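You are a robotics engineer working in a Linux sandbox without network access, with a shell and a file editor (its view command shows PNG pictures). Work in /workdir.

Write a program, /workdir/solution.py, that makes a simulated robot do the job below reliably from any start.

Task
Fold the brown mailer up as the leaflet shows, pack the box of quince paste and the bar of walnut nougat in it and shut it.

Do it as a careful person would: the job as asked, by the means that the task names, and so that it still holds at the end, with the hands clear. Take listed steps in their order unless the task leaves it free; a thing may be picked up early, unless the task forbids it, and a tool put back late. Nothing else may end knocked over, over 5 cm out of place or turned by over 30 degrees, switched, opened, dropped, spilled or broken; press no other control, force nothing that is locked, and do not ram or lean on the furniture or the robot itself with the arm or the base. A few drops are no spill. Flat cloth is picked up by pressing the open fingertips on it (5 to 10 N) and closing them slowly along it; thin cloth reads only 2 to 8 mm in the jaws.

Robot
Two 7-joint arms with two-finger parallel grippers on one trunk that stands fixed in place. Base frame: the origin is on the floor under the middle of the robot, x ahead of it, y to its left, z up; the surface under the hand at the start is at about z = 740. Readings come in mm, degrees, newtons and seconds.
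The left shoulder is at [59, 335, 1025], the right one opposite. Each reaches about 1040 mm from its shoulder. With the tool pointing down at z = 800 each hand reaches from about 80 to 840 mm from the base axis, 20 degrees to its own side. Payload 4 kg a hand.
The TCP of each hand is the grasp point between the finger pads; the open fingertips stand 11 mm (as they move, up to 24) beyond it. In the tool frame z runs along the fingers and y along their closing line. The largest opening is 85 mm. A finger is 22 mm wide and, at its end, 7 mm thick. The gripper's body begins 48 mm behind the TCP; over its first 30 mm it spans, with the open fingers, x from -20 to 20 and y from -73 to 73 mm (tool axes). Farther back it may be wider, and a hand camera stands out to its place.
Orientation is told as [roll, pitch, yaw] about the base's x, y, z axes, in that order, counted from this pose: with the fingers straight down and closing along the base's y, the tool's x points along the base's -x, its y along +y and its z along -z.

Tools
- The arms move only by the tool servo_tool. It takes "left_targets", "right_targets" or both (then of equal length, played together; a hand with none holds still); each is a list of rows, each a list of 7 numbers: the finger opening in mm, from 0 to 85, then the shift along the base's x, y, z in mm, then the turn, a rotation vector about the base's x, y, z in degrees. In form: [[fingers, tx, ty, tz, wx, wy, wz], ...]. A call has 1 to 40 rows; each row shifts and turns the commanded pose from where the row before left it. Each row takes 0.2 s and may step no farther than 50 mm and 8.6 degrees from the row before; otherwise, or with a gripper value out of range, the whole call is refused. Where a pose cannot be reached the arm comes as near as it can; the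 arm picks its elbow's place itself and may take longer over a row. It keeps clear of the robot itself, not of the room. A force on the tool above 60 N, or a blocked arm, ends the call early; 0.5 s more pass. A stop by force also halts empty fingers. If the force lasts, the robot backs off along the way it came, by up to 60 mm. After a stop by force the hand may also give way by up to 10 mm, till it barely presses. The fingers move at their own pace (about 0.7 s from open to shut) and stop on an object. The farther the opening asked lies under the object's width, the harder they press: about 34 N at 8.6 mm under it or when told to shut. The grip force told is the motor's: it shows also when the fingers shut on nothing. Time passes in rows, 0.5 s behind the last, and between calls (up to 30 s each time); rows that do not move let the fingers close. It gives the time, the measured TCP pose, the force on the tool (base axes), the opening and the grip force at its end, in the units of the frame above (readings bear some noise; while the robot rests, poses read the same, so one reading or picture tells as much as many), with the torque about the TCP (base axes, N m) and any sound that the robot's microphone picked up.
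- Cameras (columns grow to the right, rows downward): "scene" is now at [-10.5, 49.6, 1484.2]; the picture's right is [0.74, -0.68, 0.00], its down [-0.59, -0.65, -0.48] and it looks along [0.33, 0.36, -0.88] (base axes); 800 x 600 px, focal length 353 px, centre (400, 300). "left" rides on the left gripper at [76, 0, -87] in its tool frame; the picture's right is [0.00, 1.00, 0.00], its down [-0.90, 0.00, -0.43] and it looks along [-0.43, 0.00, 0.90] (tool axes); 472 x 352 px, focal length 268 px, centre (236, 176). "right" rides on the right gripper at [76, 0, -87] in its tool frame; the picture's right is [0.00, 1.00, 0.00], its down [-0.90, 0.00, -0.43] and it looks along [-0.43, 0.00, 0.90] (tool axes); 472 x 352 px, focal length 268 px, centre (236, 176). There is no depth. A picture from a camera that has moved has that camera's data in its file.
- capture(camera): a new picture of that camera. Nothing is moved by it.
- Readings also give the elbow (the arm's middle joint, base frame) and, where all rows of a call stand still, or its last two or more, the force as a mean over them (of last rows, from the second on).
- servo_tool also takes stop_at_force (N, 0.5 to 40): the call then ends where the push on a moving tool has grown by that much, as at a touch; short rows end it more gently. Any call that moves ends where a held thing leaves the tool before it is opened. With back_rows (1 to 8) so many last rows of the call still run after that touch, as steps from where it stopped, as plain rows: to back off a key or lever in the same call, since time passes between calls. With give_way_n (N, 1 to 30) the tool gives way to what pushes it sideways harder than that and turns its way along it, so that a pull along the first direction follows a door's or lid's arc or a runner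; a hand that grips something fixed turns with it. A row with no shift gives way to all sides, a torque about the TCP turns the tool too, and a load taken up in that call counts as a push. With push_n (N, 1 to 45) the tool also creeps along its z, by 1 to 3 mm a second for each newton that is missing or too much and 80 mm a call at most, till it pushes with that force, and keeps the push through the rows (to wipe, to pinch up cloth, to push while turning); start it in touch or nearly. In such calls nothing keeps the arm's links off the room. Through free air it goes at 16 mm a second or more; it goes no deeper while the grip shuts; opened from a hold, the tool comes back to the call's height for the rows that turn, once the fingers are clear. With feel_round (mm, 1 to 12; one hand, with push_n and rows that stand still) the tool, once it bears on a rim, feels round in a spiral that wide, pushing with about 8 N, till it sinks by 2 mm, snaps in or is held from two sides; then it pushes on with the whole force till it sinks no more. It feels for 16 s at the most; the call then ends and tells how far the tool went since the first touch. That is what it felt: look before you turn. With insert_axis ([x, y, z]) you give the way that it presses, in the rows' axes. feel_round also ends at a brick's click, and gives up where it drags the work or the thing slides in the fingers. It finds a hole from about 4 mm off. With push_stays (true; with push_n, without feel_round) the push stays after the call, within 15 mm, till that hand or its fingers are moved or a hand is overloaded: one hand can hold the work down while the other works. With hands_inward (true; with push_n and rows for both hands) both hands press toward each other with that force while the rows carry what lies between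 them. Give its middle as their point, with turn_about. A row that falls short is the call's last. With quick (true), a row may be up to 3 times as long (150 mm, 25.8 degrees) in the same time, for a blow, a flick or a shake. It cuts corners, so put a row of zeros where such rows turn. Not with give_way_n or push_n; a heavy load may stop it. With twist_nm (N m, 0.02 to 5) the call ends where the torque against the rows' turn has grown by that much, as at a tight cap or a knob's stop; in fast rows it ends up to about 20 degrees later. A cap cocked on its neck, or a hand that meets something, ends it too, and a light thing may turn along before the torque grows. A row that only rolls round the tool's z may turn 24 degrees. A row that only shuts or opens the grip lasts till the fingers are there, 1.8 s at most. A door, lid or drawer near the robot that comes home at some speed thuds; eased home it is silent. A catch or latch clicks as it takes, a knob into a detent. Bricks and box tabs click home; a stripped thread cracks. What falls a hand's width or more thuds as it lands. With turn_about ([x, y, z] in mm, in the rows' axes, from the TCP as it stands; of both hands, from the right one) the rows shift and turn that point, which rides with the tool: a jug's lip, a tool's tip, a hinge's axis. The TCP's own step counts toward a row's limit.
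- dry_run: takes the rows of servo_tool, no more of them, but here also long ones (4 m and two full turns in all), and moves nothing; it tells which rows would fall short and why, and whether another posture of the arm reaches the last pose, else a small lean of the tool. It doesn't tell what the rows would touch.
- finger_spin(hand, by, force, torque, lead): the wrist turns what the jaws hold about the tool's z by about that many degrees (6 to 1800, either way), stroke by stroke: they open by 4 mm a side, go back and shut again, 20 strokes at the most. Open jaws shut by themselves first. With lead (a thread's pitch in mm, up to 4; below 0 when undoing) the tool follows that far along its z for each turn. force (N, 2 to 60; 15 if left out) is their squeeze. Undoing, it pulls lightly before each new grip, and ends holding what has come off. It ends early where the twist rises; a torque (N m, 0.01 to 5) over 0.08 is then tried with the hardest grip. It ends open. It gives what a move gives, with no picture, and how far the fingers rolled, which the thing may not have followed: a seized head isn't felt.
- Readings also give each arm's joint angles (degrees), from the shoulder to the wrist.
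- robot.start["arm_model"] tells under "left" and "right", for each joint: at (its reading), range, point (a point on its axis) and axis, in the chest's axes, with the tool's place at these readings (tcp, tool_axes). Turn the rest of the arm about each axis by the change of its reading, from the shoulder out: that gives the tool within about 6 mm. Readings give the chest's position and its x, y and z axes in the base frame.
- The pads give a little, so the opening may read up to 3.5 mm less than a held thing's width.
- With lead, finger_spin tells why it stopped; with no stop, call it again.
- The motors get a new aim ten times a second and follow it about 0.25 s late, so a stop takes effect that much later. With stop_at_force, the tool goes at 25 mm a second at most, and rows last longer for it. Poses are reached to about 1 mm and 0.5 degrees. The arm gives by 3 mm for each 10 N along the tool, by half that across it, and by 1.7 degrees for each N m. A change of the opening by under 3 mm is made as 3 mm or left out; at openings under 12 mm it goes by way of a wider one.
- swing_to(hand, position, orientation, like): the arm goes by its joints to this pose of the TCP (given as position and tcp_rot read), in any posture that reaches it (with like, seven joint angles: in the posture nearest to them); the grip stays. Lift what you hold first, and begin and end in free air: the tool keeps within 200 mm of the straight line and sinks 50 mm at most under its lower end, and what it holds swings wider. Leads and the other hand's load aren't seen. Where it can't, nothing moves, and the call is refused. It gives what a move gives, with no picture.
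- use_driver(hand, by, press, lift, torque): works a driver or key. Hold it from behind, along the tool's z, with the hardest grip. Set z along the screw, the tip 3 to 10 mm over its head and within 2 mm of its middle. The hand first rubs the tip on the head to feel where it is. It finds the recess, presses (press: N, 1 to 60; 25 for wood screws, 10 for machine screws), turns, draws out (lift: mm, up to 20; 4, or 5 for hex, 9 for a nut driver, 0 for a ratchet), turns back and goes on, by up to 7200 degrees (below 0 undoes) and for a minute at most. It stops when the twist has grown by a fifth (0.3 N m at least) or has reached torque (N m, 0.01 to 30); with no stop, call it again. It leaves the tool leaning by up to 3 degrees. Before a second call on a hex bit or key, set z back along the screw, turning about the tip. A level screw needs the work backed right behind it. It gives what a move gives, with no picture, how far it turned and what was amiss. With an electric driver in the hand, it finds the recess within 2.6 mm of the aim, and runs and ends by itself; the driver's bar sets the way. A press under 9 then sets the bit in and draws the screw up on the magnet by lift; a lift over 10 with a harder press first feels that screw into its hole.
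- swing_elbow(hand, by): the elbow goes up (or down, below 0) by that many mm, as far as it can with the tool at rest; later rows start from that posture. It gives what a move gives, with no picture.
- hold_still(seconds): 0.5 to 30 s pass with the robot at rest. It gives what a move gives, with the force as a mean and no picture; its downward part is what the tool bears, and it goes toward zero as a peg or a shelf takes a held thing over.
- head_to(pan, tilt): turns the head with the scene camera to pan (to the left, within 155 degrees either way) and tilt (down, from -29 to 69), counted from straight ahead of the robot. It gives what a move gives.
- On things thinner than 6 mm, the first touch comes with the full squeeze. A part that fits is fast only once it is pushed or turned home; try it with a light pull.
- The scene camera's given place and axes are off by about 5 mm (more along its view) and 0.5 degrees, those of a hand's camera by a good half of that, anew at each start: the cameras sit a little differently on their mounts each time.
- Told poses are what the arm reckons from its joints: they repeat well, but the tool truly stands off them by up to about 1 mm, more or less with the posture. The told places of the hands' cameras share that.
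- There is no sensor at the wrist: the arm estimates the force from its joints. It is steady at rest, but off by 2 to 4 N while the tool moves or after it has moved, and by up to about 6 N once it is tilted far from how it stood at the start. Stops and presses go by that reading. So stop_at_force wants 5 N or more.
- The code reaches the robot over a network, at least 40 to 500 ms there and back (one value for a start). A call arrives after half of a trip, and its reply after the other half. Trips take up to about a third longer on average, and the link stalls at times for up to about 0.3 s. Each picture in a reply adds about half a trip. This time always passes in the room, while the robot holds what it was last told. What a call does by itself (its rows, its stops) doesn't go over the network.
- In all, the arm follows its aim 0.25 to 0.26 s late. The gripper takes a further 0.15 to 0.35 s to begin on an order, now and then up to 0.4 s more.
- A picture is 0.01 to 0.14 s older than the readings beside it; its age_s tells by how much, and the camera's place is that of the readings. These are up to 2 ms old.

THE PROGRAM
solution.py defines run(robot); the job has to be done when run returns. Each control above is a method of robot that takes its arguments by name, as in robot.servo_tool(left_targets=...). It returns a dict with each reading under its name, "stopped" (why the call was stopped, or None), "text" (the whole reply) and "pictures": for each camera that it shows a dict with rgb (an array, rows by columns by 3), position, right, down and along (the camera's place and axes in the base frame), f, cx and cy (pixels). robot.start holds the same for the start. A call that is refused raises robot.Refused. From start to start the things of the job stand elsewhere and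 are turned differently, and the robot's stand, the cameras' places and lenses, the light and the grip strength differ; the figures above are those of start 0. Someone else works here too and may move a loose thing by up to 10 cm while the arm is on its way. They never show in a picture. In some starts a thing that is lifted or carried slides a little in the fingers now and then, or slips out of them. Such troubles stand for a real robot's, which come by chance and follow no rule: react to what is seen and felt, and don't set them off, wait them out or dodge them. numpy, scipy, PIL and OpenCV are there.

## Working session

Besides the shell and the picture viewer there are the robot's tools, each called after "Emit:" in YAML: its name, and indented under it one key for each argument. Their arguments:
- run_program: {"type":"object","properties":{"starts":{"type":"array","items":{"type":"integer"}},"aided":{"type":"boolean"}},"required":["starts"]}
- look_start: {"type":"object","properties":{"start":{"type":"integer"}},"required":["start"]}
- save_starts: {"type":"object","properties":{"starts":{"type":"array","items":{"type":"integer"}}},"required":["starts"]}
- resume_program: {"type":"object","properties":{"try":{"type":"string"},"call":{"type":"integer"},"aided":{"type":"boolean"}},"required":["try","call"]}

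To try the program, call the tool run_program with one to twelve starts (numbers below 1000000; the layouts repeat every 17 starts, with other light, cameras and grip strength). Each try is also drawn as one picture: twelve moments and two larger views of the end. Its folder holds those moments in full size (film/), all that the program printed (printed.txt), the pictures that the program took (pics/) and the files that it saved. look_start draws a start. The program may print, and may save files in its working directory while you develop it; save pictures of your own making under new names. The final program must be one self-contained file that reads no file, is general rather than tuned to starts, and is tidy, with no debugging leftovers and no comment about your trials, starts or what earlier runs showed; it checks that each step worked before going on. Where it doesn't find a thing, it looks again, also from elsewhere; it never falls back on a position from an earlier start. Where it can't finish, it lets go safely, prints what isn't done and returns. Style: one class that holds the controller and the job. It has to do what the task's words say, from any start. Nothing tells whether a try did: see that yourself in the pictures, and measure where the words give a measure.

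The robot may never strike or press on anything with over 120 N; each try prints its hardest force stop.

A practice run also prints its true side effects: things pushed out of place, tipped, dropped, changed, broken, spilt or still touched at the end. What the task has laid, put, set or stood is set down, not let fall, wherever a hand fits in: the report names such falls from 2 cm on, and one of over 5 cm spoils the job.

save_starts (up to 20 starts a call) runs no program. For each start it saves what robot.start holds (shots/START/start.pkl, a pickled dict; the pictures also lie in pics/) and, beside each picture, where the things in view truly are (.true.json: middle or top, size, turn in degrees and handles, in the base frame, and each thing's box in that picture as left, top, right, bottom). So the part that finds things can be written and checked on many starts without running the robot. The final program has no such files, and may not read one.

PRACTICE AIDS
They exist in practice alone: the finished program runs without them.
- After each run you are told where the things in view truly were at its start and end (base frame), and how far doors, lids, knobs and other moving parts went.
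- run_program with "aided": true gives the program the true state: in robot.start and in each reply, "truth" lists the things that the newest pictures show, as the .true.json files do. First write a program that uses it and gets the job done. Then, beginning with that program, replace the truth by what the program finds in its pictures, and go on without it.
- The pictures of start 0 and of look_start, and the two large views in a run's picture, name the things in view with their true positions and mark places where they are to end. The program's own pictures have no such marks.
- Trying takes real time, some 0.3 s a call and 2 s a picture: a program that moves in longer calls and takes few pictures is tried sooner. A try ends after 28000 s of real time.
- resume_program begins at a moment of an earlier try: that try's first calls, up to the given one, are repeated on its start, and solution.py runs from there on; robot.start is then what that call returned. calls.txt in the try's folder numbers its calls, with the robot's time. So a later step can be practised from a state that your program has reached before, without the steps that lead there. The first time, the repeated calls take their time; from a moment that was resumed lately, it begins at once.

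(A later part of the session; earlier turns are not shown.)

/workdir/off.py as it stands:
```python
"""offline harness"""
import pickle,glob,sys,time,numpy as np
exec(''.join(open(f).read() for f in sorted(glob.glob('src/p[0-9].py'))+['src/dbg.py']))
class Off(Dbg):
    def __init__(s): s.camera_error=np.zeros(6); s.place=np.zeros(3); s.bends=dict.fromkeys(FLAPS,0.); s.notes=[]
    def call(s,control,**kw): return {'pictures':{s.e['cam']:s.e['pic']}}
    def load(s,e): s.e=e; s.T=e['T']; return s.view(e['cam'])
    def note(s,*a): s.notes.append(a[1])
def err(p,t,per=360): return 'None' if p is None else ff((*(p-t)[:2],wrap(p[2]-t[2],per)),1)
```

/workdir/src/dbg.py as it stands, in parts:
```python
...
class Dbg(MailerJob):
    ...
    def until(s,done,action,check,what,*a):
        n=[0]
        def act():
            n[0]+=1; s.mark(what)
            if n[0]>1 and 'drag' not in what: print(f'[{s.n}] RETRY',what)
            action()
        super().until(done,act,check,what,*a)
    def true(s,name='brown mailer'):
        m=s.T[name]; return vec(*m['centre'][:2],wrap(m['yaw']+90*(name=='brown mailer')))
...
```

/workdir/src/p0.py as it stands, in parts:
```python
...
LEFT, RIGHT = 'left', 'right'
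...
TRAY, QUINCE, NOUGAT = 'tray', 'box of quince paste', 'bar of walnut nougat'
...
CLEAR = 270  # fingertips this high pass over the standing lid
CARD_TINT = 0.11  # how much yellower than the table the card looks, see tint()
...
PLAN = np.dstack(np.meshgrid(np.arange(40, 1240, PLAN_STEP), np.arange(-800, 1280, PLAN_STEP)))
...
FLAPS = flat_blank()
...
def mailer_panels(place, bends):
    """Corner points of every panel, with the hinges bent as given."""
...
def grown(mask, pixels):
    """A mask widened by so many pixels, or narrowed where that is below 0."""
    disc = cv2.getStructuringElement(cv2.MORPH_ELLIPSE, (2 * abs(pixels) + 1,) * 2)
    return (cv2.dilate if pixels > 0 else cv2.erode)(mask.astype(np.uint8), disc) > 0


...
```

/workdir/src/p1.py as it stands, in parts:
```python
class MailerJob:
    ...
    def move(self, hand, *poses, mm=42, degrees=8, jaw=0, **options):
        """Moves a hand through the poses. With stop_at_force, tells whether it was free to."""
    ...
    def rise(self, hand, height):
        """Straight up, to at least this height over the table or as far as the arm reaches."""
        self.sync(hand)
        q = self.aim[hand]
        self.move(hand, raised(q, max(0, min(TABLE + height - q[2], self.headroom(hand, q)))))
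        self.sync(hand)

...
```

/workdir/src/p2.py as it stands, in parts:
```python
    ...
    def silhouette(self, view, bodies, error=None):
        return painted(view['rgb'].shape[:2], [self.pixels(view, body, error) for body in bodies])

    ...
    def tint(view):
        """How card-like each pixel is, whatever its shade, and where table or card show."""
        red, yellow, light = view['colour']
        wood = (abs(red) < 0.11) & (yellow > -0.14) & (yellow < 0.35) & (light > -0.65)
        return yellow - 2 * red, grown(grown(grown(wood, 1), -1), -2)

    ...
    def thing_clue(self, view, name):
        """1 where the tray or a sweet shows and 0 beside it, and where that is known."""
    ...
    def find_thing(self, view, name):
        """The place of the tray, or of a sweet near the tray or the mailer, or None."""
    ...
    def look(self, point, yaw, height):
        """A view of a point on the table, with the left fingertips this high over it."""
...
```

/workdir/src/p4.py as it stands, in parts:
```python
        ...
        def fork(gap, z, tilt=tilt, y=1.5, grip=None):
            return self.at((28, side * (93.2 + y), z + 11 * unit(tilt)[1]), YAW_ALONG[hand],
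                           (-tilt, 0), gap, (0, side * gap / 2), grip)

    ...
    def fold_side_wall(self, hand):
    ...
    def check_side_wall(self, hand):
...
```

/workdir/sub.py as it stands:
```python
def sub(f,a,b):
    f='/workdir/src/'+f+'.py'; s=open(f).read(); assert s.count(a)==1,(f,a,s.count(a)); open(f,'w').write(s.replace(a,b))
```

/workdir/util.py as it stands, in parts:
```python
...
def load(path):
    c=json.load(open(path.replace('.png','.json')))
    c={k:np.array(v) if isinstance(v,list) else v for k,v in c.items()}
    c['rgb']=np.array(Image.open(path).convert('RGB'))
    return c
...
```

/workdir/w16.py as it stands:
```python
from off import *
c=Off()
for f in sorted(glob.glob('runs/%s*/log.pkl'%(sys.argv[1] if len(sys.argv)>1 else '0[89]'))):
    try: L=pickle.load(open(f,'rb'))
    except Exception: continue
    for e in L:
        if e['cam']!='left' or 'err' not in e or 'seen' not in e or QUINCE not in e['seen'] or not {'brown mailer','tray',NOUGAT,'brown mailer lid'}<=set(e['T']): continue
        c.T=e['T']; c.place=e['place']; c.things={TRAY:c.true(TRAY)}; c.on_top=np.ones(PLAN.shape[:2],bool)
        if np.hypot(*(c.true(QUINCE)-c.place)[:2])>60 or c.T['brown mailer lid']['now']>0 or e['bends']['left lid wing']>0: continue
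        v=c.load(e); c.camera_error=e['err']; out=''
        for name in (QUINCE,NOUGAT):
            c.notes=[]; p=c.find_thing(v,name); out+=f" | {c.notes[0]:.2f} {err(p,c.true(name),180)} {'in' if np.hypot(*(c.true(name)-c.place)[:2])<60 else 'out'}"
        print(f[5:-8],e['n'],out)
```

```bash
cd /workdir && python - <<'P'
import pickle
L=pickle.load(open('runs/097_start5/log.pkl','rb'))
print([k for k in L[-1]['T'] if 'mailer' not in k])
P
sed -i "s/'tray',NOUGAT/NOUGAT/; s/c.true(TRAY)/c.true([k for k in c.T if 'tray' in k][0])/" w16.py; python w16.py
```

```text
['box of quince paste', 'bar of walnut nougat', 'walnut sweets tray', 'blue t-shirt']
084_start45 281  | 0.77 (-1.9,-0.4,0.1) in | 0.62 None out
084_start45 284  | 0.75 (-1.7,1.2,0.7) in | 0.90 (0.8,-0.8,0.0) out
084_start45 286  | 0.48 None in | 0.90 (1.7,-1.0,0.1) out
084_start45 297  | 0.67 (-1.6,-0.3,0.6) in | 0.91 (-0.4,-0.9,-0.4) inTraceback (most recent call last):
  File "/workdir/w16.py", line 8, in <module>
    c.T=e['T']; c.place=e['place']; c.things={TRAY:c.true([k for k in c.T if 'tray' in k][0])}; c.on_top=np.ones(PLAN.shape[:2],bool)
                                                          ~~~~~~~~~~~~~~~~~~~~~~~~~~~~~~~^^^
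IndexError: list index out of range
```

```bash
cd /workdir && sed -i "s/c.true(\[k for k in c.T if 'tray' in k\]\[0\])/c.true(([k for k in c.T if 'tray' in k]+[NOUGAT])[0])/" w16.py; python w16.py
```

```text
084_start45 281  | 0.77 (-1.9,-0.4,0.1) in | 0.62 None out
084_start45 284  | 0.75 (-1.7,1.2,0.7) in | 0.90 (0.8,-0.8,0.0) out
084_start45 286  | 0.48 None in | 0.90 (1.7,-1.0,0.1) out
084_start45 297  | 0.67 (-1.6,-0.3,0.6) in | 0.91 (-0.4,-0.9,-0.4) in
092_start4 283  | 0.73 (-0.0,-0.2,0.6) in | 0.53 None out
092_start4 286  | 0.43 None in | 0.92 (-0.4,-0.1,0.5) out
092_start4 288  | 0.48 None in | 0.90 (-0.3,-0.0,0.4) out
092_start4 299  | 0.60 (-0.8,-0.3,-0.2) in | 0.93 (0.0,-0.5,-0.0) in
092_start4 330  | 0.65 (-1.0,-0.8,-0.5) in | 0.72 (-0.5,1.3,-0.4) in
095_start4 276  | 0.75 (1.2,-0.9,-0.3) in | 0.57 None out
095_start4 279  | 0.42 None in | 0.91 (-1.1,-0.3,-0.4) out
095_start4 281  | 0.48 None in | 0.89 (-0.8,0.4,-0.3) out
095_start4 294  | 0.64 (-0.5,-0.0,0.7) in | 0.91 (0.4,0.4,-0.3) in
096_start3 313  | 0.74 (-0.6,0.3,-0.4) in | 0.55 None out
096_start3 316  | 0.64 (-2.3,1.0,2.5) in | 0.90 (-0.5,-1.0,-0.0) out
096_start3 318  | 0.68 (-59.2,-75.3,-75.3) in | 0.90 (0.4,-1.0,0.2) out
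096_start3 331  | 0.64 (-0.1,0.2,0.6) in | 0.93 (-0.3,-0.3,0.0) in
096_start4 277  | 0.73 (0.3,-1.1,-1.5) in | 0.54 None out
096_start4 280  | 0.43 None in | 0.91 (-0.5,-0.5,0.1) out
096_start4 282  | 0.45 None in | 0.90 (-0.8,-0.3,0.2) out
096_start4 293  | 0.60 (-0.6,-0.2,0.6) in | 0.89 (0.0,0.1,0.6) in
097_start0 300  | 0.74 (0.0,0.3,0.2) in | 0.61 None out
097_start0 303  | 0.42 None in | 0.90 (2.0,0.1,0.2) out
097_start0 305  | 0.42 None in | 0.89 (4.1,0.6,0.2) out
097_start0 316  | 0.62 (-0.2,0.2,-0.5) in | 0.91 (0.7,0.3,0.2) in
097_start2 295  | 0.73 (-0.8,-0.8,-0.7) in | 0.56 None out
097_start2 298  | 0.63 (-2.7,-0.1,2.4) in | 0.90 (0.3,-0.4,-0.1) out
097_start2 300  | 0.48 None in | 0.90 (1.8,-0.2,0.0) out
097_start2 313  | 0.66 (-0.2,-0.9,0.6) in | 0.95 (0.1,-0.0,-0.1) in
097_start5 272  | 0.62 (-1.8,-0.2,1.6) in | 0.61 None out
097_start5 275  | 0.61 (-0.8,-1.9,-0.8) in | 0.89 (-1.1,-4.8,-1.3) out
097_start5 277  | 0.58 (-1.2,10.4,-1.0) in | 0.90 (-0.7,-0.6,0.1) out
097_start5 279  | 0.51 (-261.4,-180.3,80.7) in | 0.89 (-1.2,-0.4,-0.1) out
097_start5 290  | 0.54 (-1.1,-0.7,0.3) in | 0.92 (0.0,-0.1,0.5) in
097_start5 293  | 0.49 None in | 0.89 (-2.6,-0.6,1.0) in
097_start5 295  | 0.43 None in | 0.94 (-3.2,-0.3,0.2) in
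097_start5 301  | 0.60 (2.0,-0.6,1.0) in | 0.87 (-2.1,0.2,0.4) in
097_start5 308  | 0.44 None in | 0.92 (-0.5,-0.4,0.0) in
097_start5 311  | 0.48 None in | 0.90 (-2.4,-0.6,0.0) in
097_start5 313  | 0.44 None in | 0.94 (-3.6,-0.3,1.4) in
097_start5 319  | 0.63 (1.7,-0.5,1.0) in | 0.88 (-2.2,0.4,0.1) in
097_start5 325  | 0.47 None in | 0.92 (-0.7,-0.6,0.6) in
097_start5 328  | 0.52 (-0.9,-1.6,-0.4) in | 0.91 (-2.7,-0.6,-0.4) in
097_start5 330  | 0.46 None in | 0.95 (-3.2,0.1,0.1) in
097_start5 336  | 0.63 (1.7,-0.7,1.0) in | 0.88 (-2.3,0.2,0.4) in
097_start5 342  | 0.45 None in | 0.93 (-0.5,-0.2,0.4) in
097_start5 345  | 0.51 (-1.0,-1.7,0.0) in | 0.91 (-2.8,-0.8,0.9) in
097_start5 347  | 0.45 None in | 0.94 (-3.6,-0.3,-0.8) in
```

```bash
cd /workdir && cat > w14.py <<'P'
from off import *
from PIL import Image
c=Off(); tiles=[]
for a in sys.argv[1:]:
  run,n=a.split(':'); L=pickle.load(open(f'runs/{run}/log.pkl','rb'))
  for e in L:
    if e['n']!=int(n): continue
    v=c.load(e); c.camera_error=e['err']; c.place=e['place']; col=[255*(np.asarray(v['rgb'])/255)**0.7]
    for name in (QUINCE,NOUGAT):
        ev,known=c.thing_clue(v,name); im=np.dstack([ev*255.]*3); im[~known,2]=120; col.append(im)
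    tiles.append(np.vstack([cv2.resize(x.astype(np.float32),(472,352)) for x in col]))
Image.fromarray(np.hstack(tiles).astype(np.uint8)).save('pics/a.png')
P
python w14.py 097_start5:308 097_start5:279 096_start3:318 097_start5:298
```

```text
(no output)
```

View /workdir/pics/a.png

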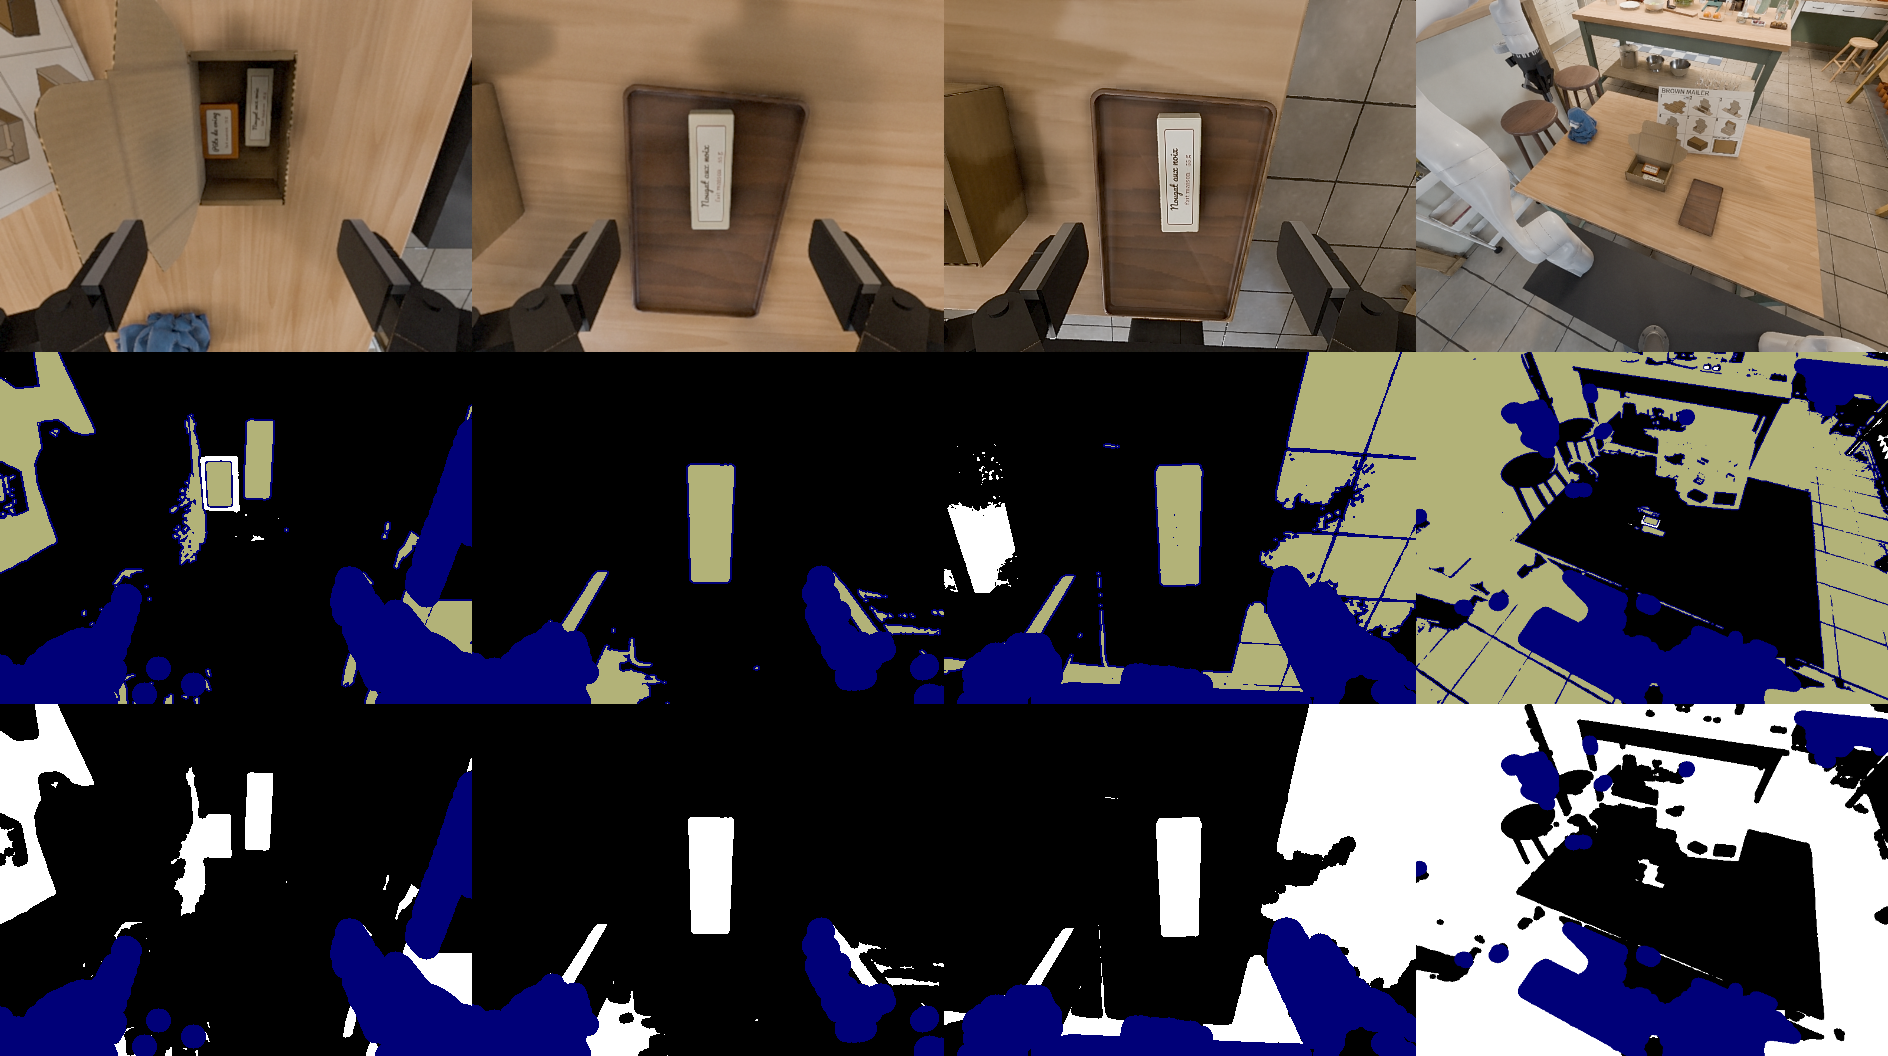

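```bash
cd /workdir && python - <<'P'
from sub import sub
sub('p2','''        if name == QUINCE:
            return np.maximum(orange, 0.7 * white), ~robot & (orange | ~grown(white, 2))
        return grown(grown(white, 4), -4) * 1.0, ~robot
''','''        label = framed(grown(grown(white, 2), -2), orange)
        if name == QUINCE:
            return np.maximum(orange, 2.0 * label), ~robot & (orange | ~grown(white | label, 2))
        return grown(grown(white & ~label, 4), -4) * 1.0, ~robot
''')
sub('p2','QUINCE: 0.5,','QUINCE: 1,')
sub('p0','''def painted(size''','''def framed(mask, frame):
    """Those patches of a mask that the other mask borders for a good part."""
    count, patches = cv2.connectedComponents(mask.astype(np.uint8))
    beside = cv2.dilate(patches.astype(np.float32), np.ones((7, 7))).astype(int)[~mask]
    return mask & (np.bincount(beside, frame[~mask] - 0.25, count) > 0)[patches]


def painted(size''')
P
python w16.py; ls w1[0-2].py; cat w10.py | head -30
```

```text
084_start45 281  | 1.42 (-1.9,-0.4,0.1) in | 0.62 None out
084_start45 284  | 1.40 (-1.7,1.3,0.8) in | 0.90 (0.8,-0.8,0.0) out
084_start45 286  | 0.27 None in | 0.90 (1.7,-1.0,0.1) out
084_start45 297  | 1.40 (-1.6,-0.3,0.6) in | 0.91 (-0.4,-1.0,-0.3) in
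092_start4 283  | 1.35 (-0.0,-0.2,0.6) in | 0.52 None out
092_start4 286  | 0.50 None in | 0.92 (-0.4,-0.1,0.5) out
092_start4 288  | 0.31 None in | 0.90 (-0.3,-0.0,0.4) out
092_start4 299  | 1.32 (-0.8,-0.3,-0.2) in | 0.96 (-0.0,-0.5,0.0) in
092_start4 330  | 1.38 (-1.0,-0.8,-0.5) in | 0.72 (-0.5,1.0,0.0) in
095_start4 276  | 1.41 (1.2,-0.9,-0.3) in | 0.51 None out
095_start4 279  | 0.39 None in | 0.91 (-1.1,-0.3,-0.4) out
095_start4 281  | 0.27 None in | 0.89 (-0.8,0.4,-0.3) out
095_start4 294  | 1.35 (-0.5,-0.0,0.8) in | 0.91 (0.4,0.4,-0.4) in
096_start3 313  | 1.38 (-0.6,0.3,-0.4) in | 0.53 None out
096_start3 316  | 1.31 (-2.3,1.0,2.5) in | 0.90 (-0.5,-1.0,-0.0) out
096_start3 318  | 0.69 None in | 0.90 (0.4,-1.0,0.2) out
096_start3 331  | 1.38 (-0.1,0.2,0.6) in | 0.96 (-0.4,-0.3,0.1) in
096_start4 277  | 1.35 (0.3,-1.1,-1.5) in | 0.48 None out
096_start4 280  | 0.73 None in | 0.91 (-0.5,-0.5,0.1) out
096_start4 282  | 0.27 None in | 0.90 (-0.8,-0.3,0.2) out
096_start4 293  | 1.32 (-0.6,-0.2,0.6) in | 0.92 (0.0,0.0,0.5) in
097_start0 300  | 1.38 (0.0,0.3,0.2) in | 0.61 None out
097_start0 303  | 0.63 None in | 0.90 (2.0,0.1,0.2) out
097_start0 305  | 0.27 None in | 0.89 (4.1,0.6,0.2) out
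097_start0 316  | 1.36 (-0.2,0.2,-0.5) in | 0.91 (0.7,0.4,0.1) in
097_start2 295  | 1.39 (-0.8,-0.8,-0.7) in | 0.53 None out
097_start2 298  | 1.28 (-2.7,-0.1,2.4) in | 0.90 (0.3,-0.4,-0.1) out
097_start2 300  | 0.38 None in | 0.90 (1.8,-0.2,0.0) out
097_start2 313  | 1.40 (-0.2,-0.9,0.6) in | 0.95 (0.1,-0.1,-0.1) in
097_start5 272  | 1.40 (-1.8,-0.2,1.6) in | 0.55 None out
097_start5 275  | 0.27 None in | 0.89 (-1.1,-4.8,-1.3) out
097_start5 277  | 1.20 (-1.2,10.3,-0.8) in | 0.90 (-0.7,-0.6,0.1) out
097_start5 279  | 0.27 None in | 0.89 (-1.2,-0.4,-0.1) out
097_start5 290  | 1.35 (-1.1,-0.7,0.3) in | 0.92 (-0.0,-0.1,0.5) in
097_start5 293  | 0.27 None in | 0.89 (-2.6,-0.6,1.0) in
097_start5 295  | 0.27 None in | 0.94 (-3.2,-0.3,0.2) in
097_start5 301  | 1.36 (2.0,-0.6,1.0) in | 0.90 (-2.0,0.2,0.4) in
097_start5 308  | 1.35 (-1.2,0.3,0.7) in | 0.92 (-0.5,-0.2,0.0) in
097_start5 311  | 0.27 None in | 0.90 (-2.4,-0.6,0.0) in
097_start5 313  | 0.27 None in | 0.94 (-3.6,-0.3,1.4) in
097_start5 319  | 1.36 (1.7,-0.5,1.0) in | 0.88 (-2.2,0.3,0.2) in
097_start5 325  | 1.35 (-0.9,-0.2,0.3) in | 0.92 (-0.6,-0.4,0.6) in
097_start5 328  | 0.27 None in | 0.91 (-2.7,-0.6,-0.4) in
097_start5 330  | 0.28 None in | 0.95 (-3.2,0.1,0.1) in
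097_start5 336  | 1.36 (1.7,-0.7,1.0) in | 0.88 (-2.2,0.2,0.4) in
097_start5 342  | 1.33 (-1.2,0.1,1.7) in | 0.93 (-0.5,-0.2,0.4) in
097_start5 345  | 0.27 None in | 0.91 (-2.8,-0.8,0.9) in
097_start5 347  | 0.27 None in | 0.94 (-3.6,-0.3,-0.8) in
w10.py
w11.py
w12.py
from off import *
import json
c=Off(); c.on_top=np.ones(PLAN.shape[:2],bool)
rows=[]
for n in map(int,sys.argv[1:]):
    S=pickle.load(open(f'shots/{n}/start.pkl','rb')); cam='right'
    d=json.load(open(f'shots/{n}/pics/000_{cam}.true.json')); T={t['name']:t for t in (d if isinstance(d,list) else d.get('things',d))}
    if QUINCE in T and NOUGAT in T:
        v=c.load(dict(cam=cam,pic=S['pictures'][cam],T=T)); c.place=c.true(QUINCE); c.things={TRAY:c.true(NOUGAT)}
        c.on_top=np.linalg.norm(PLAN-(c.place[:2]+c.things[TRAY][:2])/2,axis=2)<170
        out=f'{n}'
        for name in (NOUGAT,QUINCE):
            px=c.pixels(v,block(name,c.true(name),4)); full=(px.min()>0)&(px[:,0].max()<472)&(px[:,1].max()<352)&~((px[:,1]>205)&(abs(px[:,0]-236)>90)).any()
            if full: c.notes=[]; p=c.find_thing(v,name); out+=f" {name[7:8]} {c.notes[0]:.2f} {err(p,c.true(name),180)}"
        rows.append(out)
print(' | '.join(rows))
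```

```bash
cd /workdir && python - <<'P'
from sub import sub
sub('p2','framed(grown(grown(white, 2), -2), orange)','framed(grown(grown(white, 2), -2) & ~orange, orange)')
sub('p3','''        for height in (CLEAR, 380, None):
''','''        for yaw, height in ((-180, CLEAR), (-270, 380), (-180, None)):
''')
sub('p3','self.look(expected, -180, height or CLEAR)','self.look(expected, yaw, height or CLEAR)')
P
sed -i 's/c.place=c.true(QUINCE); c.things={TRAY:c.true(NOUGAT)}/c.place=c.true(QUINCE)+(0,300,0); c.things={TRAY:c.true(NOUGAT)}/; s/(c.place\[:2\]+c.things/(c.true(QUINCE)[:2]+c.things/' w10.py; python w10.py $(ls shots)
cat > w17.py <<'P'
from off import *
c=Off()
for f in sorted(glob.glob('runs/%s*/log.pkl'%(sys.argv[1] if len(sys.argv)>1 else '09[5-7]'))):
    L=pickle.load(open(f,'rb'))
    for e in L:
        if not {QUINCE,NOUGAT}<=set(e['seen']) or 'brown mailer' not in e['T']: continue
        c.T=e['T']; c.place=c.true(); c.things={TRAY:c.true(NOUGAT)}; c.on_top=np.ones(PLAN.shape[:2],bool)
        if np.hypot(*(c.true(QUINCE)-c.place)[:2])<60 or (e['cam']=='left' and e['bends']['left wall top']!=90): continue
        v=c.load(e); c.camera_error=e['err']; out=''
        for name in (QUINCE,NOUGAT):
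            c.notes=[]; p=c.find_thing(v,name); out+=f" | {c.notes[0]:.2f} {err(p,c.true(name),180)}"
        print(f[5:-8],e['n'],e['cam'],out)
P
python w17.py
```

```text
0 w 0.92 (2.0,3.3,-0.4) | 1 q 1.39 (2.8,2.1,-2.9) | 10 w 0.95 (-0.0,-0.4,0.6) q 1.33 (-1.0,-1.2,0.0) | 100 w 0.93 (-1.5,-1.8,0.0) | 101 | 102 w 0.96 (-0.4,4.5,0.3) | 103 w 0.89 (2.3,1.0,-1.8) q 1.34 (2.9,1.2,-0.2) | 104 | 105 | 106 w 0.91 (1.2,-1.4,0.0) | 107 w 0.81 (11.2,-31.0,3.3) q 1.34 (1.0,4.5,-1.2) | 108 q 1.34 (-0.7,4.3,-1.2) | 109 q 1.37 (-1.1,5.3,-0.9) | 11 w 0.96 (0.6,6.2,-0.4) q 1.36 (-0.8,4.5,-0.2) | 110 | 111 w 0.92 (1.6,2.7,-1.4) q 1.37 (3.0,3.4,-0.2) | 112 q 1.42 (1.6,2.7,-0.0) | 113 q 1.43 (-2.4,3.1,-0.8) | 114 w 0.93 (-2.9,-3.6,0.3) q 1.32 (-3.6,-3.4,0.1) | 115 w 0.92 (4.8,4.4,0.0) | 116 w 0.93 (-0.2,-1.6,0.3) q 1.35 (2.5,-0.8,1.5) | 117 w 0.92 (0.3,1.6,-0.4) | 118 w 0.90 (8.5,-0.9,0.3) | 119 w 0.94 (0.6,4.0,0.0) | 12 w 0.90 (-0.5,-2.0,0.8) | 13 | 14 | 15 w 0.90 (2.5,-1.1,-0.4) | 16 | 2 w 0.92 (2.5,1.7,0.1) q 1.28 (-0.2,4.0,-3.0) | 3 | 4 w 0.90 (-1.6,-2.8,-0.5) q 1.28 (1.0,-1.3,-1.1) | 5 w 0.96 (0.8,-5.7,-0.8) q 1.34 (-0.3,-0.8,-0.0) | 6 q 1.34 (2.2,4.8,-0.8) | 7 q 1.33 (2.6,1.1,0.5) | 8 | 9 w 0.97 (-1.1,7.7,0.5)
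095_start3 7 scene  | 1.18 (0.9,5.4,-0.2) | 0.91 (2.7,7.5,1.1)
095_start4 7 scene  | 1.18 (8.4,6.1,-0.1) | 0.88 (7.0,2.4,-0.8)
095_start4 243 left  | 0.27 None | 0.52 None
095_start4 246 left  | 1.34 (1.0,-0.3,-0.3) | 0.88 (-0.3,-0.7,0.6)
095_start4 256 left  | 1.36 (1.1,0.5,-0.8) | 0.91 (-3.1,0.0,-0.3)
095_start4 258 left  | 1.37 (0.9,0.3,-0.6) | 0.91 (-3.1,-0.3,-0.3)
095_start4 260 left  | 1.37 (1.2,0.5,-0.6) | 0.91 (-2.9,-0.1,-0.3)
095_start4 263 left  | 1.37 (1.4,0.3,-1.4) | 0.87 (-5.5,2.1,-1.4)
096_start3 7 scene  | 1.16 (1.1,5.4,-0.6) | 0.92 (2.6,7.5,0.9)
096_start3 280 left  | 0.27 None | 0.50 None
096_start3 283 left  | 1.37 (0.2,-1.7,-0.2) | 0.90 (0.4,-1.5,0.6)
096_start3 293 left  | 1.37 (-2.0,-0.6,1.0) | 0.89 (0.6,-0.3,0.1)
096_start3 295 left  | 1.39 (-2.8,-0.5,0.5) | 0.90 (0.5,-0.4,0.2)
096_start3 297 left  | 1.37 (-2.2,-0.4,0.9) | 0.89 (0.3,-0.2,0.1)
096_start3 300 left  | 1.39 (0.1,1.0,0.2) | 0.84 (3.9,0.1,0.3)
096_start4 7 scene  | 1.19 (8.2,4.8,2.4) | 0.89 (8.6,5.1,-1.5)
096_start4 244 left  | 0.27 None | 0.42 None
096_start4 247 left  | 1.35 (0.6,0.6,0.3) | 0.90 (-0.5,-1.5,0.2)
096_start4 257 left  | 1.37 (1.9,0.3,-0.0) | 0.90 (-2.9,-1.2,0.5)
096_start4 259 left  | 1.38 (1.6,0.6,-0.0) | 0.91 (-3.3,-0.9,0.2)
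096_start4 261 left  | 1.37 (1.9,0.4,-0.2) | 0.90 (-3.0,-1.1,0.5)
096_start4 264 left  | 1.39 (1.0,0.5,0.1) | 0.84 (-6.3,0.2,-0.5)
097_start0 7 scene  | 1.18 (5.8,9.0,2.7) | 0.93 (5.9,9.2,0.1)
097_start0 267 left  | 0.27 None | 0.47 None
097_start0 270 left  | 1.38 (2.6,-0.2,0.5) | 0.91 (1.7,0.5,0.1)
097_start0 280 left  | 1.38 (2.7,0.4,-0.2) | 0.91 (1.0,0.1,0.4)
097_start0 282 left  | 1.39 (3.0,0.2,-0.6) | 0.90 (1.2,0.0,0.2)
097_start0 284 left  | 1.38 (2.9,0.4,-0.5) | 0.90 (1.1,0.3,0.2)
097_start0 287 left  | 1.42 (0.8,-2.6,-0.5) | 0.83 (-0.7,-3.1,0.4)
097_start2 8 scene  | 1.14 (0.2,-2.1,1.8) | 0.92 (2.5,-1.6,-0.0)
097_start2 262 left  | 0.27 None | 0.59 None
097_start2 265 left  | 1.36 (1.0,-0.9,-0.2) | 0.90 (1.6,-0.4,-0.3)
097_start2 275 left  | 1.38 (-2.9,-0.2,0.1) | 0.90 (1.6,-0.6,0.1)
097_start2 277 left  | 1.37 (-2.9,-0.1,0.1) | 0.89 (1.4,-0.5,0.1)
097_start2 279 left  | 1.37 (-2.9,-0.4,0.2) | 0.90 (1.5,-0.7,-0.1)
097_start2 282 left  | 1.38 (1.0,0.3,0.2) | 0.89 (4.7,-1.5,-0.1)
097_start5 6 scene  | 1.27 (2.3,-7.4,-1.5) | 0.93 (-0.1,-7.9,-0.2)
097_start5 239 left  | 0.27 None | 0.56 None
097_start5 242 left  | 1.39 (-0.2,0.2,-0.9) | 0.96 (-0.5,-0.7,-0.4)
097_start5 252 left  | 1.36 (-1.7,-1.2,-0.0) | 0.89 (0.6,-0.3,-0.2)
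097_start5 254 left  | 1.36 (-1.3,-0.8,0.1) | 0.89 (0.8,-0.1,-0.2)
097_start5 256 left  | 1.36 (-1.4,-0.9,-0.1) | 0.89 (0.9,-0.2,-0.1)
097_start5 259 left  | 1.43 (-0.9,-2.1,-0.1) | 0.91 (1.3,-0.8,-0.3)
097_start8 8 scene  | 1.07 (10.1,-6.4,-1.9) | 0.93 (13.8,-4.7,-0.7)
```

```bash
cd /workdir && python - <<'P'
from sub import sub
sub('p2','QUINCE: 1,','QUINCE: 0.9,')
sub('p4','''        self.move(hand, fork(31, 46, 10), fork(30, 34), fork(30, 27), mm=5, jaw=4, degrees=5)
        self.move(hand, fork(21, 20), fork(15, 14), mm=2, jaw=3)
        if hand == RIGHT:
            self.rise(LEFT, 170)
        self.clicked = False
''','''        self.move(hand, fork(31, 46, 10), fork(31, 34, 15), fork(40, 8, 15), mm=5, jaw=4, degrees=5)
        self.clicked = False
        self.move(hand, fork(26, 6, 15), mm=2, jaw=3)
        self.move(hand, fork(14, 7, 15), mm=2, jaw=2)
        self.move(hand, fork(14, 14), mm=3, degrees=4)
        if hand == RIGHT:
            self.rise(LEFT, 170)
''')
P
cat > ex/l1.py <<'P'
def job(c):
    for hand in (RIGHT, LEFT):
        c.until(lambda: c.bends[f'{hand} wall top'] == 90, lambda: c.fold_side_wall(hand), lambda: c.check_side_wall(hand), f'lock the {hand} wall')
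P
./mk l1 097_start8 214
python - <<'P'
from off import *
from PIL import Image
S=pickle.load(open('shots/107/start.pkl','rb')); Image.fromarray(np.asarray(S['pictures']['right']['rgb'],np.uint8)).save('pics/b.png')
P
```

```text
(no output)
```

Emit:
resume_program:
  try: "097_start8"
  call: 214
  aided: true

```text
start 8: the program ran to its end; ended at 829 s after 49 calls; force stops 0; side effects: gift tray was pushed out of place; picture: runs/098_start8/film.png
truly, at the start (base frame, mm): brown mailer middle [438.0, 686.0, 741.0], turned -93.0 degrees; box of quince paste middle [569.0, 423.0, 753.0], turned -93.0 degrees; brown mailer inside top [442.0, 686.0, 743.0], turned -93.0 degrees; bar of walnut nougat middle [576.0, 299.0, 753.0], turned -82.0 degrees; brown mailer right outer wall middle [432.0, 560.0, 741.0], turned to -0.0 degrees (shut 90.0, open 0.0); brown mailer right back ear middle [520.0, 567.0, 741.0], turned to 0.0 degrees (shut 90.0, open 0.0); brown mailer right wall top middle [431.0, 524.0, 741.0], turned to 0.0 degrees (shut 90.0, open 0.0); brown mailer right inner wall middle [429.0, 489.0, 741.0], turned to 0.0 degrees (shut 90.0, open 0.0); brown mailer right front ear middle [345.0, 575.0, 741.0], turned to -0.0 degrees (shut 90.0, open 0.0); brown mailer right lid wing middle [610.0, 571.0, 741.0], turned to 0.0 degrees (shut 90.0, open 0.0); brown mailer back wall middle [528.0, 682.0, 741.0], turned to -0.0 degrees (shut 90.0, open 0.0); brown mailer front wall middle [350.0, 690.0, 741.0], turned to 0.0 degrees (shut 90.0, open 0.0); brown mailer lid middle [615.0, 677.0, 741.0], turned to -0.0 degrees (shut 90.0, open 0.0); walnut sweets tray middle [573.0, 355.0, 746.0], turned -177.0 degrees; brown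 mailer left back ear middle [532.0, 796.0, 741.0], turned to 0.0 degrees (shut 90.0, open 0.0); brown mailer tuck flap middle [698.0, 673.0, 741.0], turned to -0.0 degrees (shut 90.0, open 0.0)
truly, at the end (base frame, mm): brown mailer middle [488.0, 241.0, 741.0], turned -90.0 degrees; box of quince paste middle [700.0, 55.0, 753.0], turned -6.0 degrees; brown mailer inside top [492.0, 241.0, 743.0], turned -90.0 degrees; bar of walnut nougat middle [824.0, 54.0, 753.0], turned 5.0 degrees; brown mailer tuck flap middle [627.0, 241.0, 918.0], turned to 1.1 degrees (shut 90.0, open 0.0); brown mailer lid middle [578.0, 241.0, 851.0], turned to -35.5 degrees (shut 90.0, open 0.0); brown mailer right lid wing middle [579.0, 135.0, 850.0], turned to -1.4 degrees (shut 90.0, open 0.0); brown mailer left lid wing middle [578.0, 347.0, 851.0], turned to -1.1 degrees (shut 90.0, open 0.0); brown mailer right wall top middle [488.0, 151.0, 806.0], turned to 91.7 degrees (shut 90.0, open 0.0); brown mailer left wall top middle [488.0, 331.0, 807.0], turned to 87.2 degrees (shut 90.0, open 0.0); brown mailer back wall middle [545.0, 241.0, 774.0], turned to 89.1 degrees (shut 90.0, open 0.0); brown mailer right outer wall middle [488.0, 147.0, 774.0], turned to 89.6 degrees (shut 90.0, open 0.0); brown mailer front wall middle [431.0, 241.0, 774.0], turned to 89.2 degrees (shut 90.0, open 0.0); brown mailer left inner wall middle [488.0, 327.0, 775.0], turned to 92.2 degrees (shut 90.0, open 0.0); brown mailer left back ear middle [519.0, 331.0, 773.0], turned to 89.5 degrees (shut 90.0, open 0.0); brown mailer left outer wall middle [488.0, 334.0, 774.0], turned to 89.6 degrees (shut 90.0, open 0.0)
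truly, parts that move: brown mailer right outer wall turns from 90 (shut) to 0 (open) degrees: -0 at the start, -0 to 97.8 on the way, 89.6 at the end; brown mailer right back ear turns from 90 (shut) to 0 (open) degrees: 0 at the start, -13.1 to 152.6 on the way, 89.5 at the end; brown mailer right wall top turns from 90 (shut) to 0 (open) degrees: 0 at the start, 0 to 94.1 on the way, 91.7 at the end; brown mailer right inner wall turns from 90 (shut) to 0 (open) degrees: 0 at the start, 0 to 139.2 on the way, 87.7 at the end; brown mailer right front ear turns from 90 (shut) to 0 (open) degrees: -0 at the start, -30.7 to 157.8 on the way, 89.5 at the end; brown mailer right lid wing turns from 90 (shut) to 0 (open) degrees: 0 at the start, -3.7 to 0.1 on the way, -1.4 at the end; brown mailer back wall turns from 90 (shut) to 0 (open) degrees: -0 at the start, -0 to 141.8 on the way, 89.1 at the end; brown mailer front wall turns from 90 (shut) to 0 (open) degrees: 0 at the start, 0 to 148.5 on the way, 89.2 at the end
[263] check | d(-25.7,-1.2,2.4) L-36 T1 SEEN L-4 T20
```

View /workdir/pics/b.png

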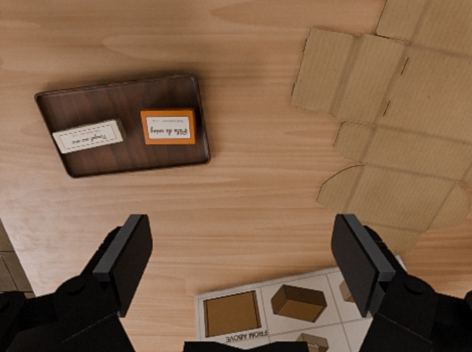

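```bash
cd /workdir && grep -h "latch_side_wall" runs/098_start8/moves.txt | uniq | sed -E 's/latch_side_wall://; s/ (B|F|L|[lr][bf]e|[lr]W)-?[0-9]+//g' | cut -c1-110; cat > w13.py <<'P'
from off import *
from PIL import Image
c=Off(); tiles=[]
for a in sys.argv[1:]:
  run,n=a.split(':'); L=pickle.load(open(glob.glob(f'runs/{run}*/log.pkl')[0],'rb'))
  for e in L:
    if e['n']!=int(n): continue
    v=c.load(e); c.camera_error=e['err']; tint,known=c.tint(v)
    tb={k:(c.T['brown mailer '+k]['now'] if 'brown mailer '+k in e['seen'] else e['bends'][k]) for k in FLAPS}
    sil=c.silhouette(v,mailer_panels(c.true(),tb))>0.5
    g=(np.clip(tint/CARD_TINT,-0.5,1.5)+0.5)/2*255; im=np.dstack([g,g,g]); im[~known]=(0,0,120); im[sil&~grown(sil,-1)]=(255,0,0)
    tiles.append(np.vstack([255*(np.asarray(v['rgb'])/255)**0.7,im]))
Image.fromarray(np.hstack(tiles).astype(np.uint8)).save('pics/a.png')
P
python w13.py 097_start8:158 097_start8:214 098:263 097_start8:264
```

```text
[235] 1029 l(28.4,135.3,31.4) F(0,0,0) g56.9/0.5 | d(-7,0,0) lO61 rT93 lT27 lI35
[236] 1031 l(28.2,93.9,54.2) F(-3,2,1) g56.9/0.6 | d(-7,0,0) lO90 rT93 lT37 lI47
[237] 1032 l(28.9,95.7,53.9) F(2,3,2) g33.5/3.1 | d(-7,0,0) lO90 rT93 lT45 rI88 lI78
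[239] 1033 l(28.1,99.8,13.3) F(-1,9,6) g32.8/4.4 | d(-6,1,0) lO90 rT93 lT43 rI88 lI114
[240] 1035 l(27.7,95.8,10.6) F(2,2,4) g25.4/1.6 | d(-6,1,0) lO90 rT93 lT41 rI88 lI123
[241] 1036 l(28.0,94.7,9.7) F(-0,1,1) g15.2/4.1 | d(-6,1,0) lO90 rT93 lT50 rI88 lI124
[242] 1037 l(28.2,96.3,20.3) F(2,6,-2) g13.3/3.4 | d(-7,1,0) lO90 rT93 lT53 rI88 lI122
[243] 1040 l(28.3,95.9,20.2) F(0,6,4) g10.5/7.4 | d(-7,1,0) lO90 rT93 lT58 rI88 lI121
[244] 1044 l(28.1,96.7,19.5) F(-0,1,13) g9.4/3.9 | d(-7,1,0) lO90 rT93 lT61 rI88 lI119
[245] 1044 l(28.4,96.7,17.6) F(-2,-1,18) g9.8/3.6 | d(-7,1,0) lO90 rT93 lT80 rI88 lI100 heard: click, click
[246] 1048 l(27.6,94.7,16.4) F(-0,-1,17) g13.3/0.0 | d(-7,1,0) lO90 rT93 lT85 rI88 lI96
[247] 1050 l(27.6,94.6,15.8) F(-2,1,26) g13.3/0.6 | d(-7,1,0) lO90 rT93 lT88 rI88 lI92
[248] 1053 l(27.8,104.6,31.9) F(-2,0,-1) g30.4/0.1 | d(-7,1,0) lO90 rT93 lT87 rI88 lI92
[249] 1054 l(27.3,103.4,130.3) F(-1,-0,0) g30.4/0.2 | d(-7,1,0) rT93 lT87 rI88 lI92
```

View /workdir/pics/a.png

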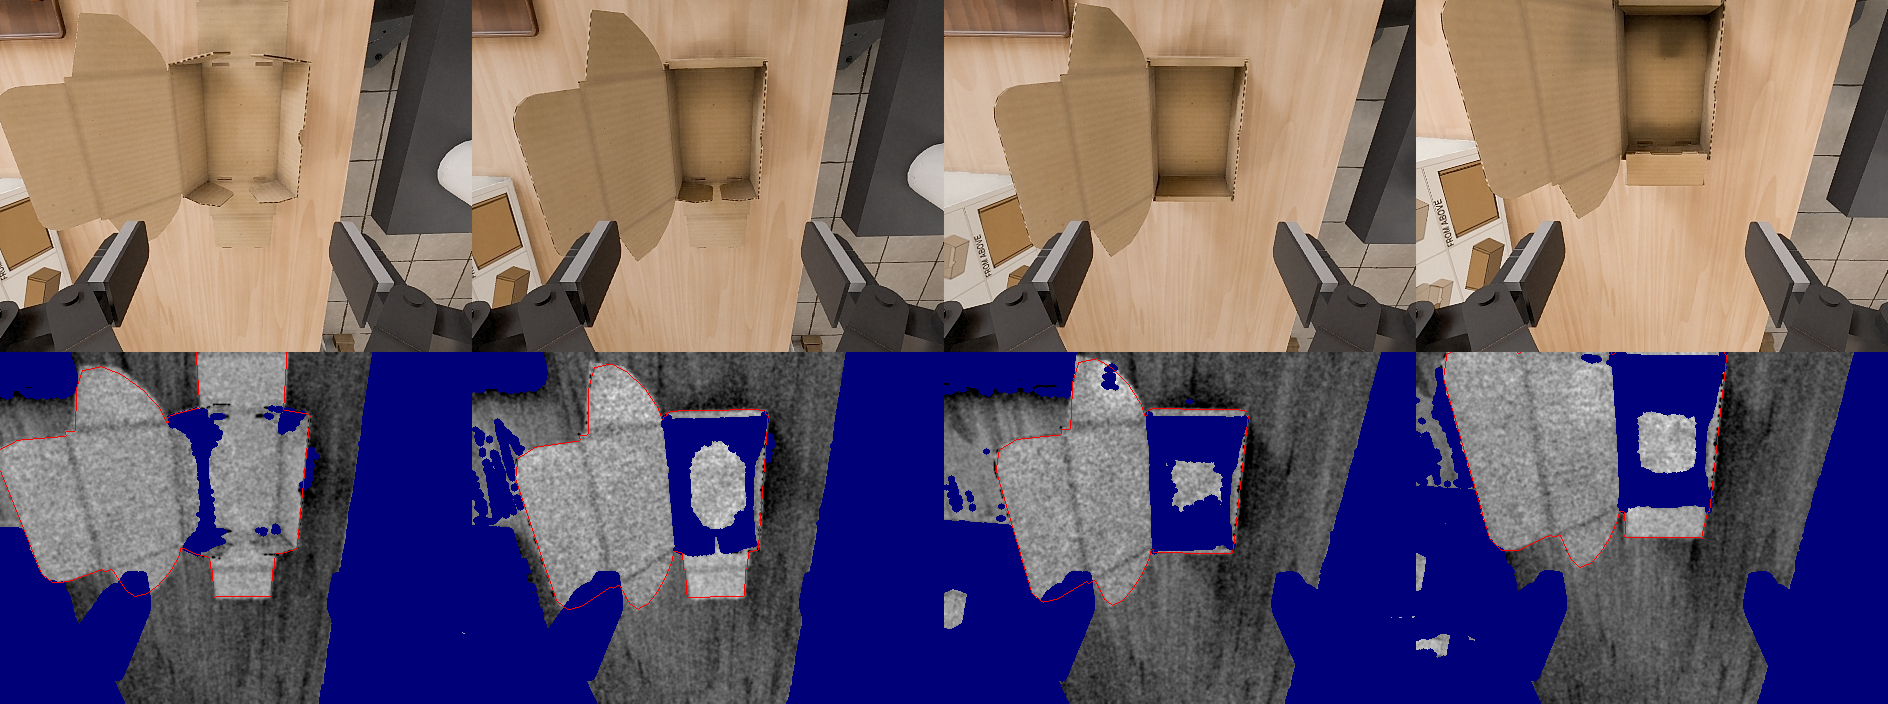

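```bash
cd /workdir && cat w12.py; nproc; grep -h "^\[.*check" runs/097_start0/moves.txt | cut -c1-130
```

```text
from off import *
c=Off(); rng=np.random.default_rng(0)
for run in sys.argv[1:]:
    L=pickle.load(open(f'runs/{run}/log.pkl','rb'))
    checks={int(l[1:l.index(']')]) for l in open(f'runs/{run}/moves.txt') if '] check' in l}
    for e in L:
        if e['n'] not in checks: continue
        v=c.load(e); c.camera_error=e['err']; c.look=lambda *a:v
        true=c.true(); out=f"{run} {e['n']}"
        tb={k:(c.T['brown mailer '+k]['now'] if 'brown mailer '+k in e['seen'] else e['bends'][k]) for k in FLAPS}
        for shift in ((0,0,0),np.r_[rng.uniform(-75,75,2),rng.uniform(-15,15)]):
            c.bends={k:x+rng.normal(0,1.5) for k,x in tb.items()}; c.place=(e['place'] if not np.any(shift) else true+shift).copy(); c.notes=[]; t=time.time()
            c.check_mailer({},['lid'])
            m=c.notes[0]; out+=f" | from{ff(shift)} bare {m:.2f} n{len(c.notes)-1} err{err(c.place,true)} {time.time()-t:.1f}s"
        print(out)
2
[82] check | d(0.1,-2.5,0.5) F80 lfe-20 SEEN F81 lfe-16
[125] check | d(-1.4,-3.2,0.3) B68 F80 L-15 T1 SEEN B68 L-14 F81 T2
[146] check | d(-0.4,-2.6,-0.1) B59 F74 lbe79 lfe80 L-16 SEEN lbe78 lfe78 F76 B60 L-16
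[167] check | d(-1.2,0.9,0.4) B60 F72 rbe80 rfe81 L-19 SEEN rbe78 rfe76 F74 B61 L-20
[222] check | d(-1.0,1.1,0.7) L-20 T1 SEEN L-24 T5
[267] check | d(-2.3,0.5,1.1) L-20 T1 SEEN L-21 T2
[300] check | d(-2.4,1.9,0.9) L-20 SEEN L-20
[316] check | d(-2.9,2.1,0.6) L-21 SEEN L-22
[349] check | d(0.9,-1.8,-0.7) L-15 lW93 T-1 SEEN lW93 L-16 T6
[379] check | d(-0.4,0.7,0.3) L-14 rW94 T-1 SEEN rW93 L-16 T7
[394] check | d(-1.1,0.8,0.7) L-9 T50 SEEN T48 L-8
[422] check | d(-0.0,-0.2,0.1) L92 T88 SEEN L91 T89
[432] check | d(0.2,-0.7,-0.5) L91 T89 SEEN L91 T89
```

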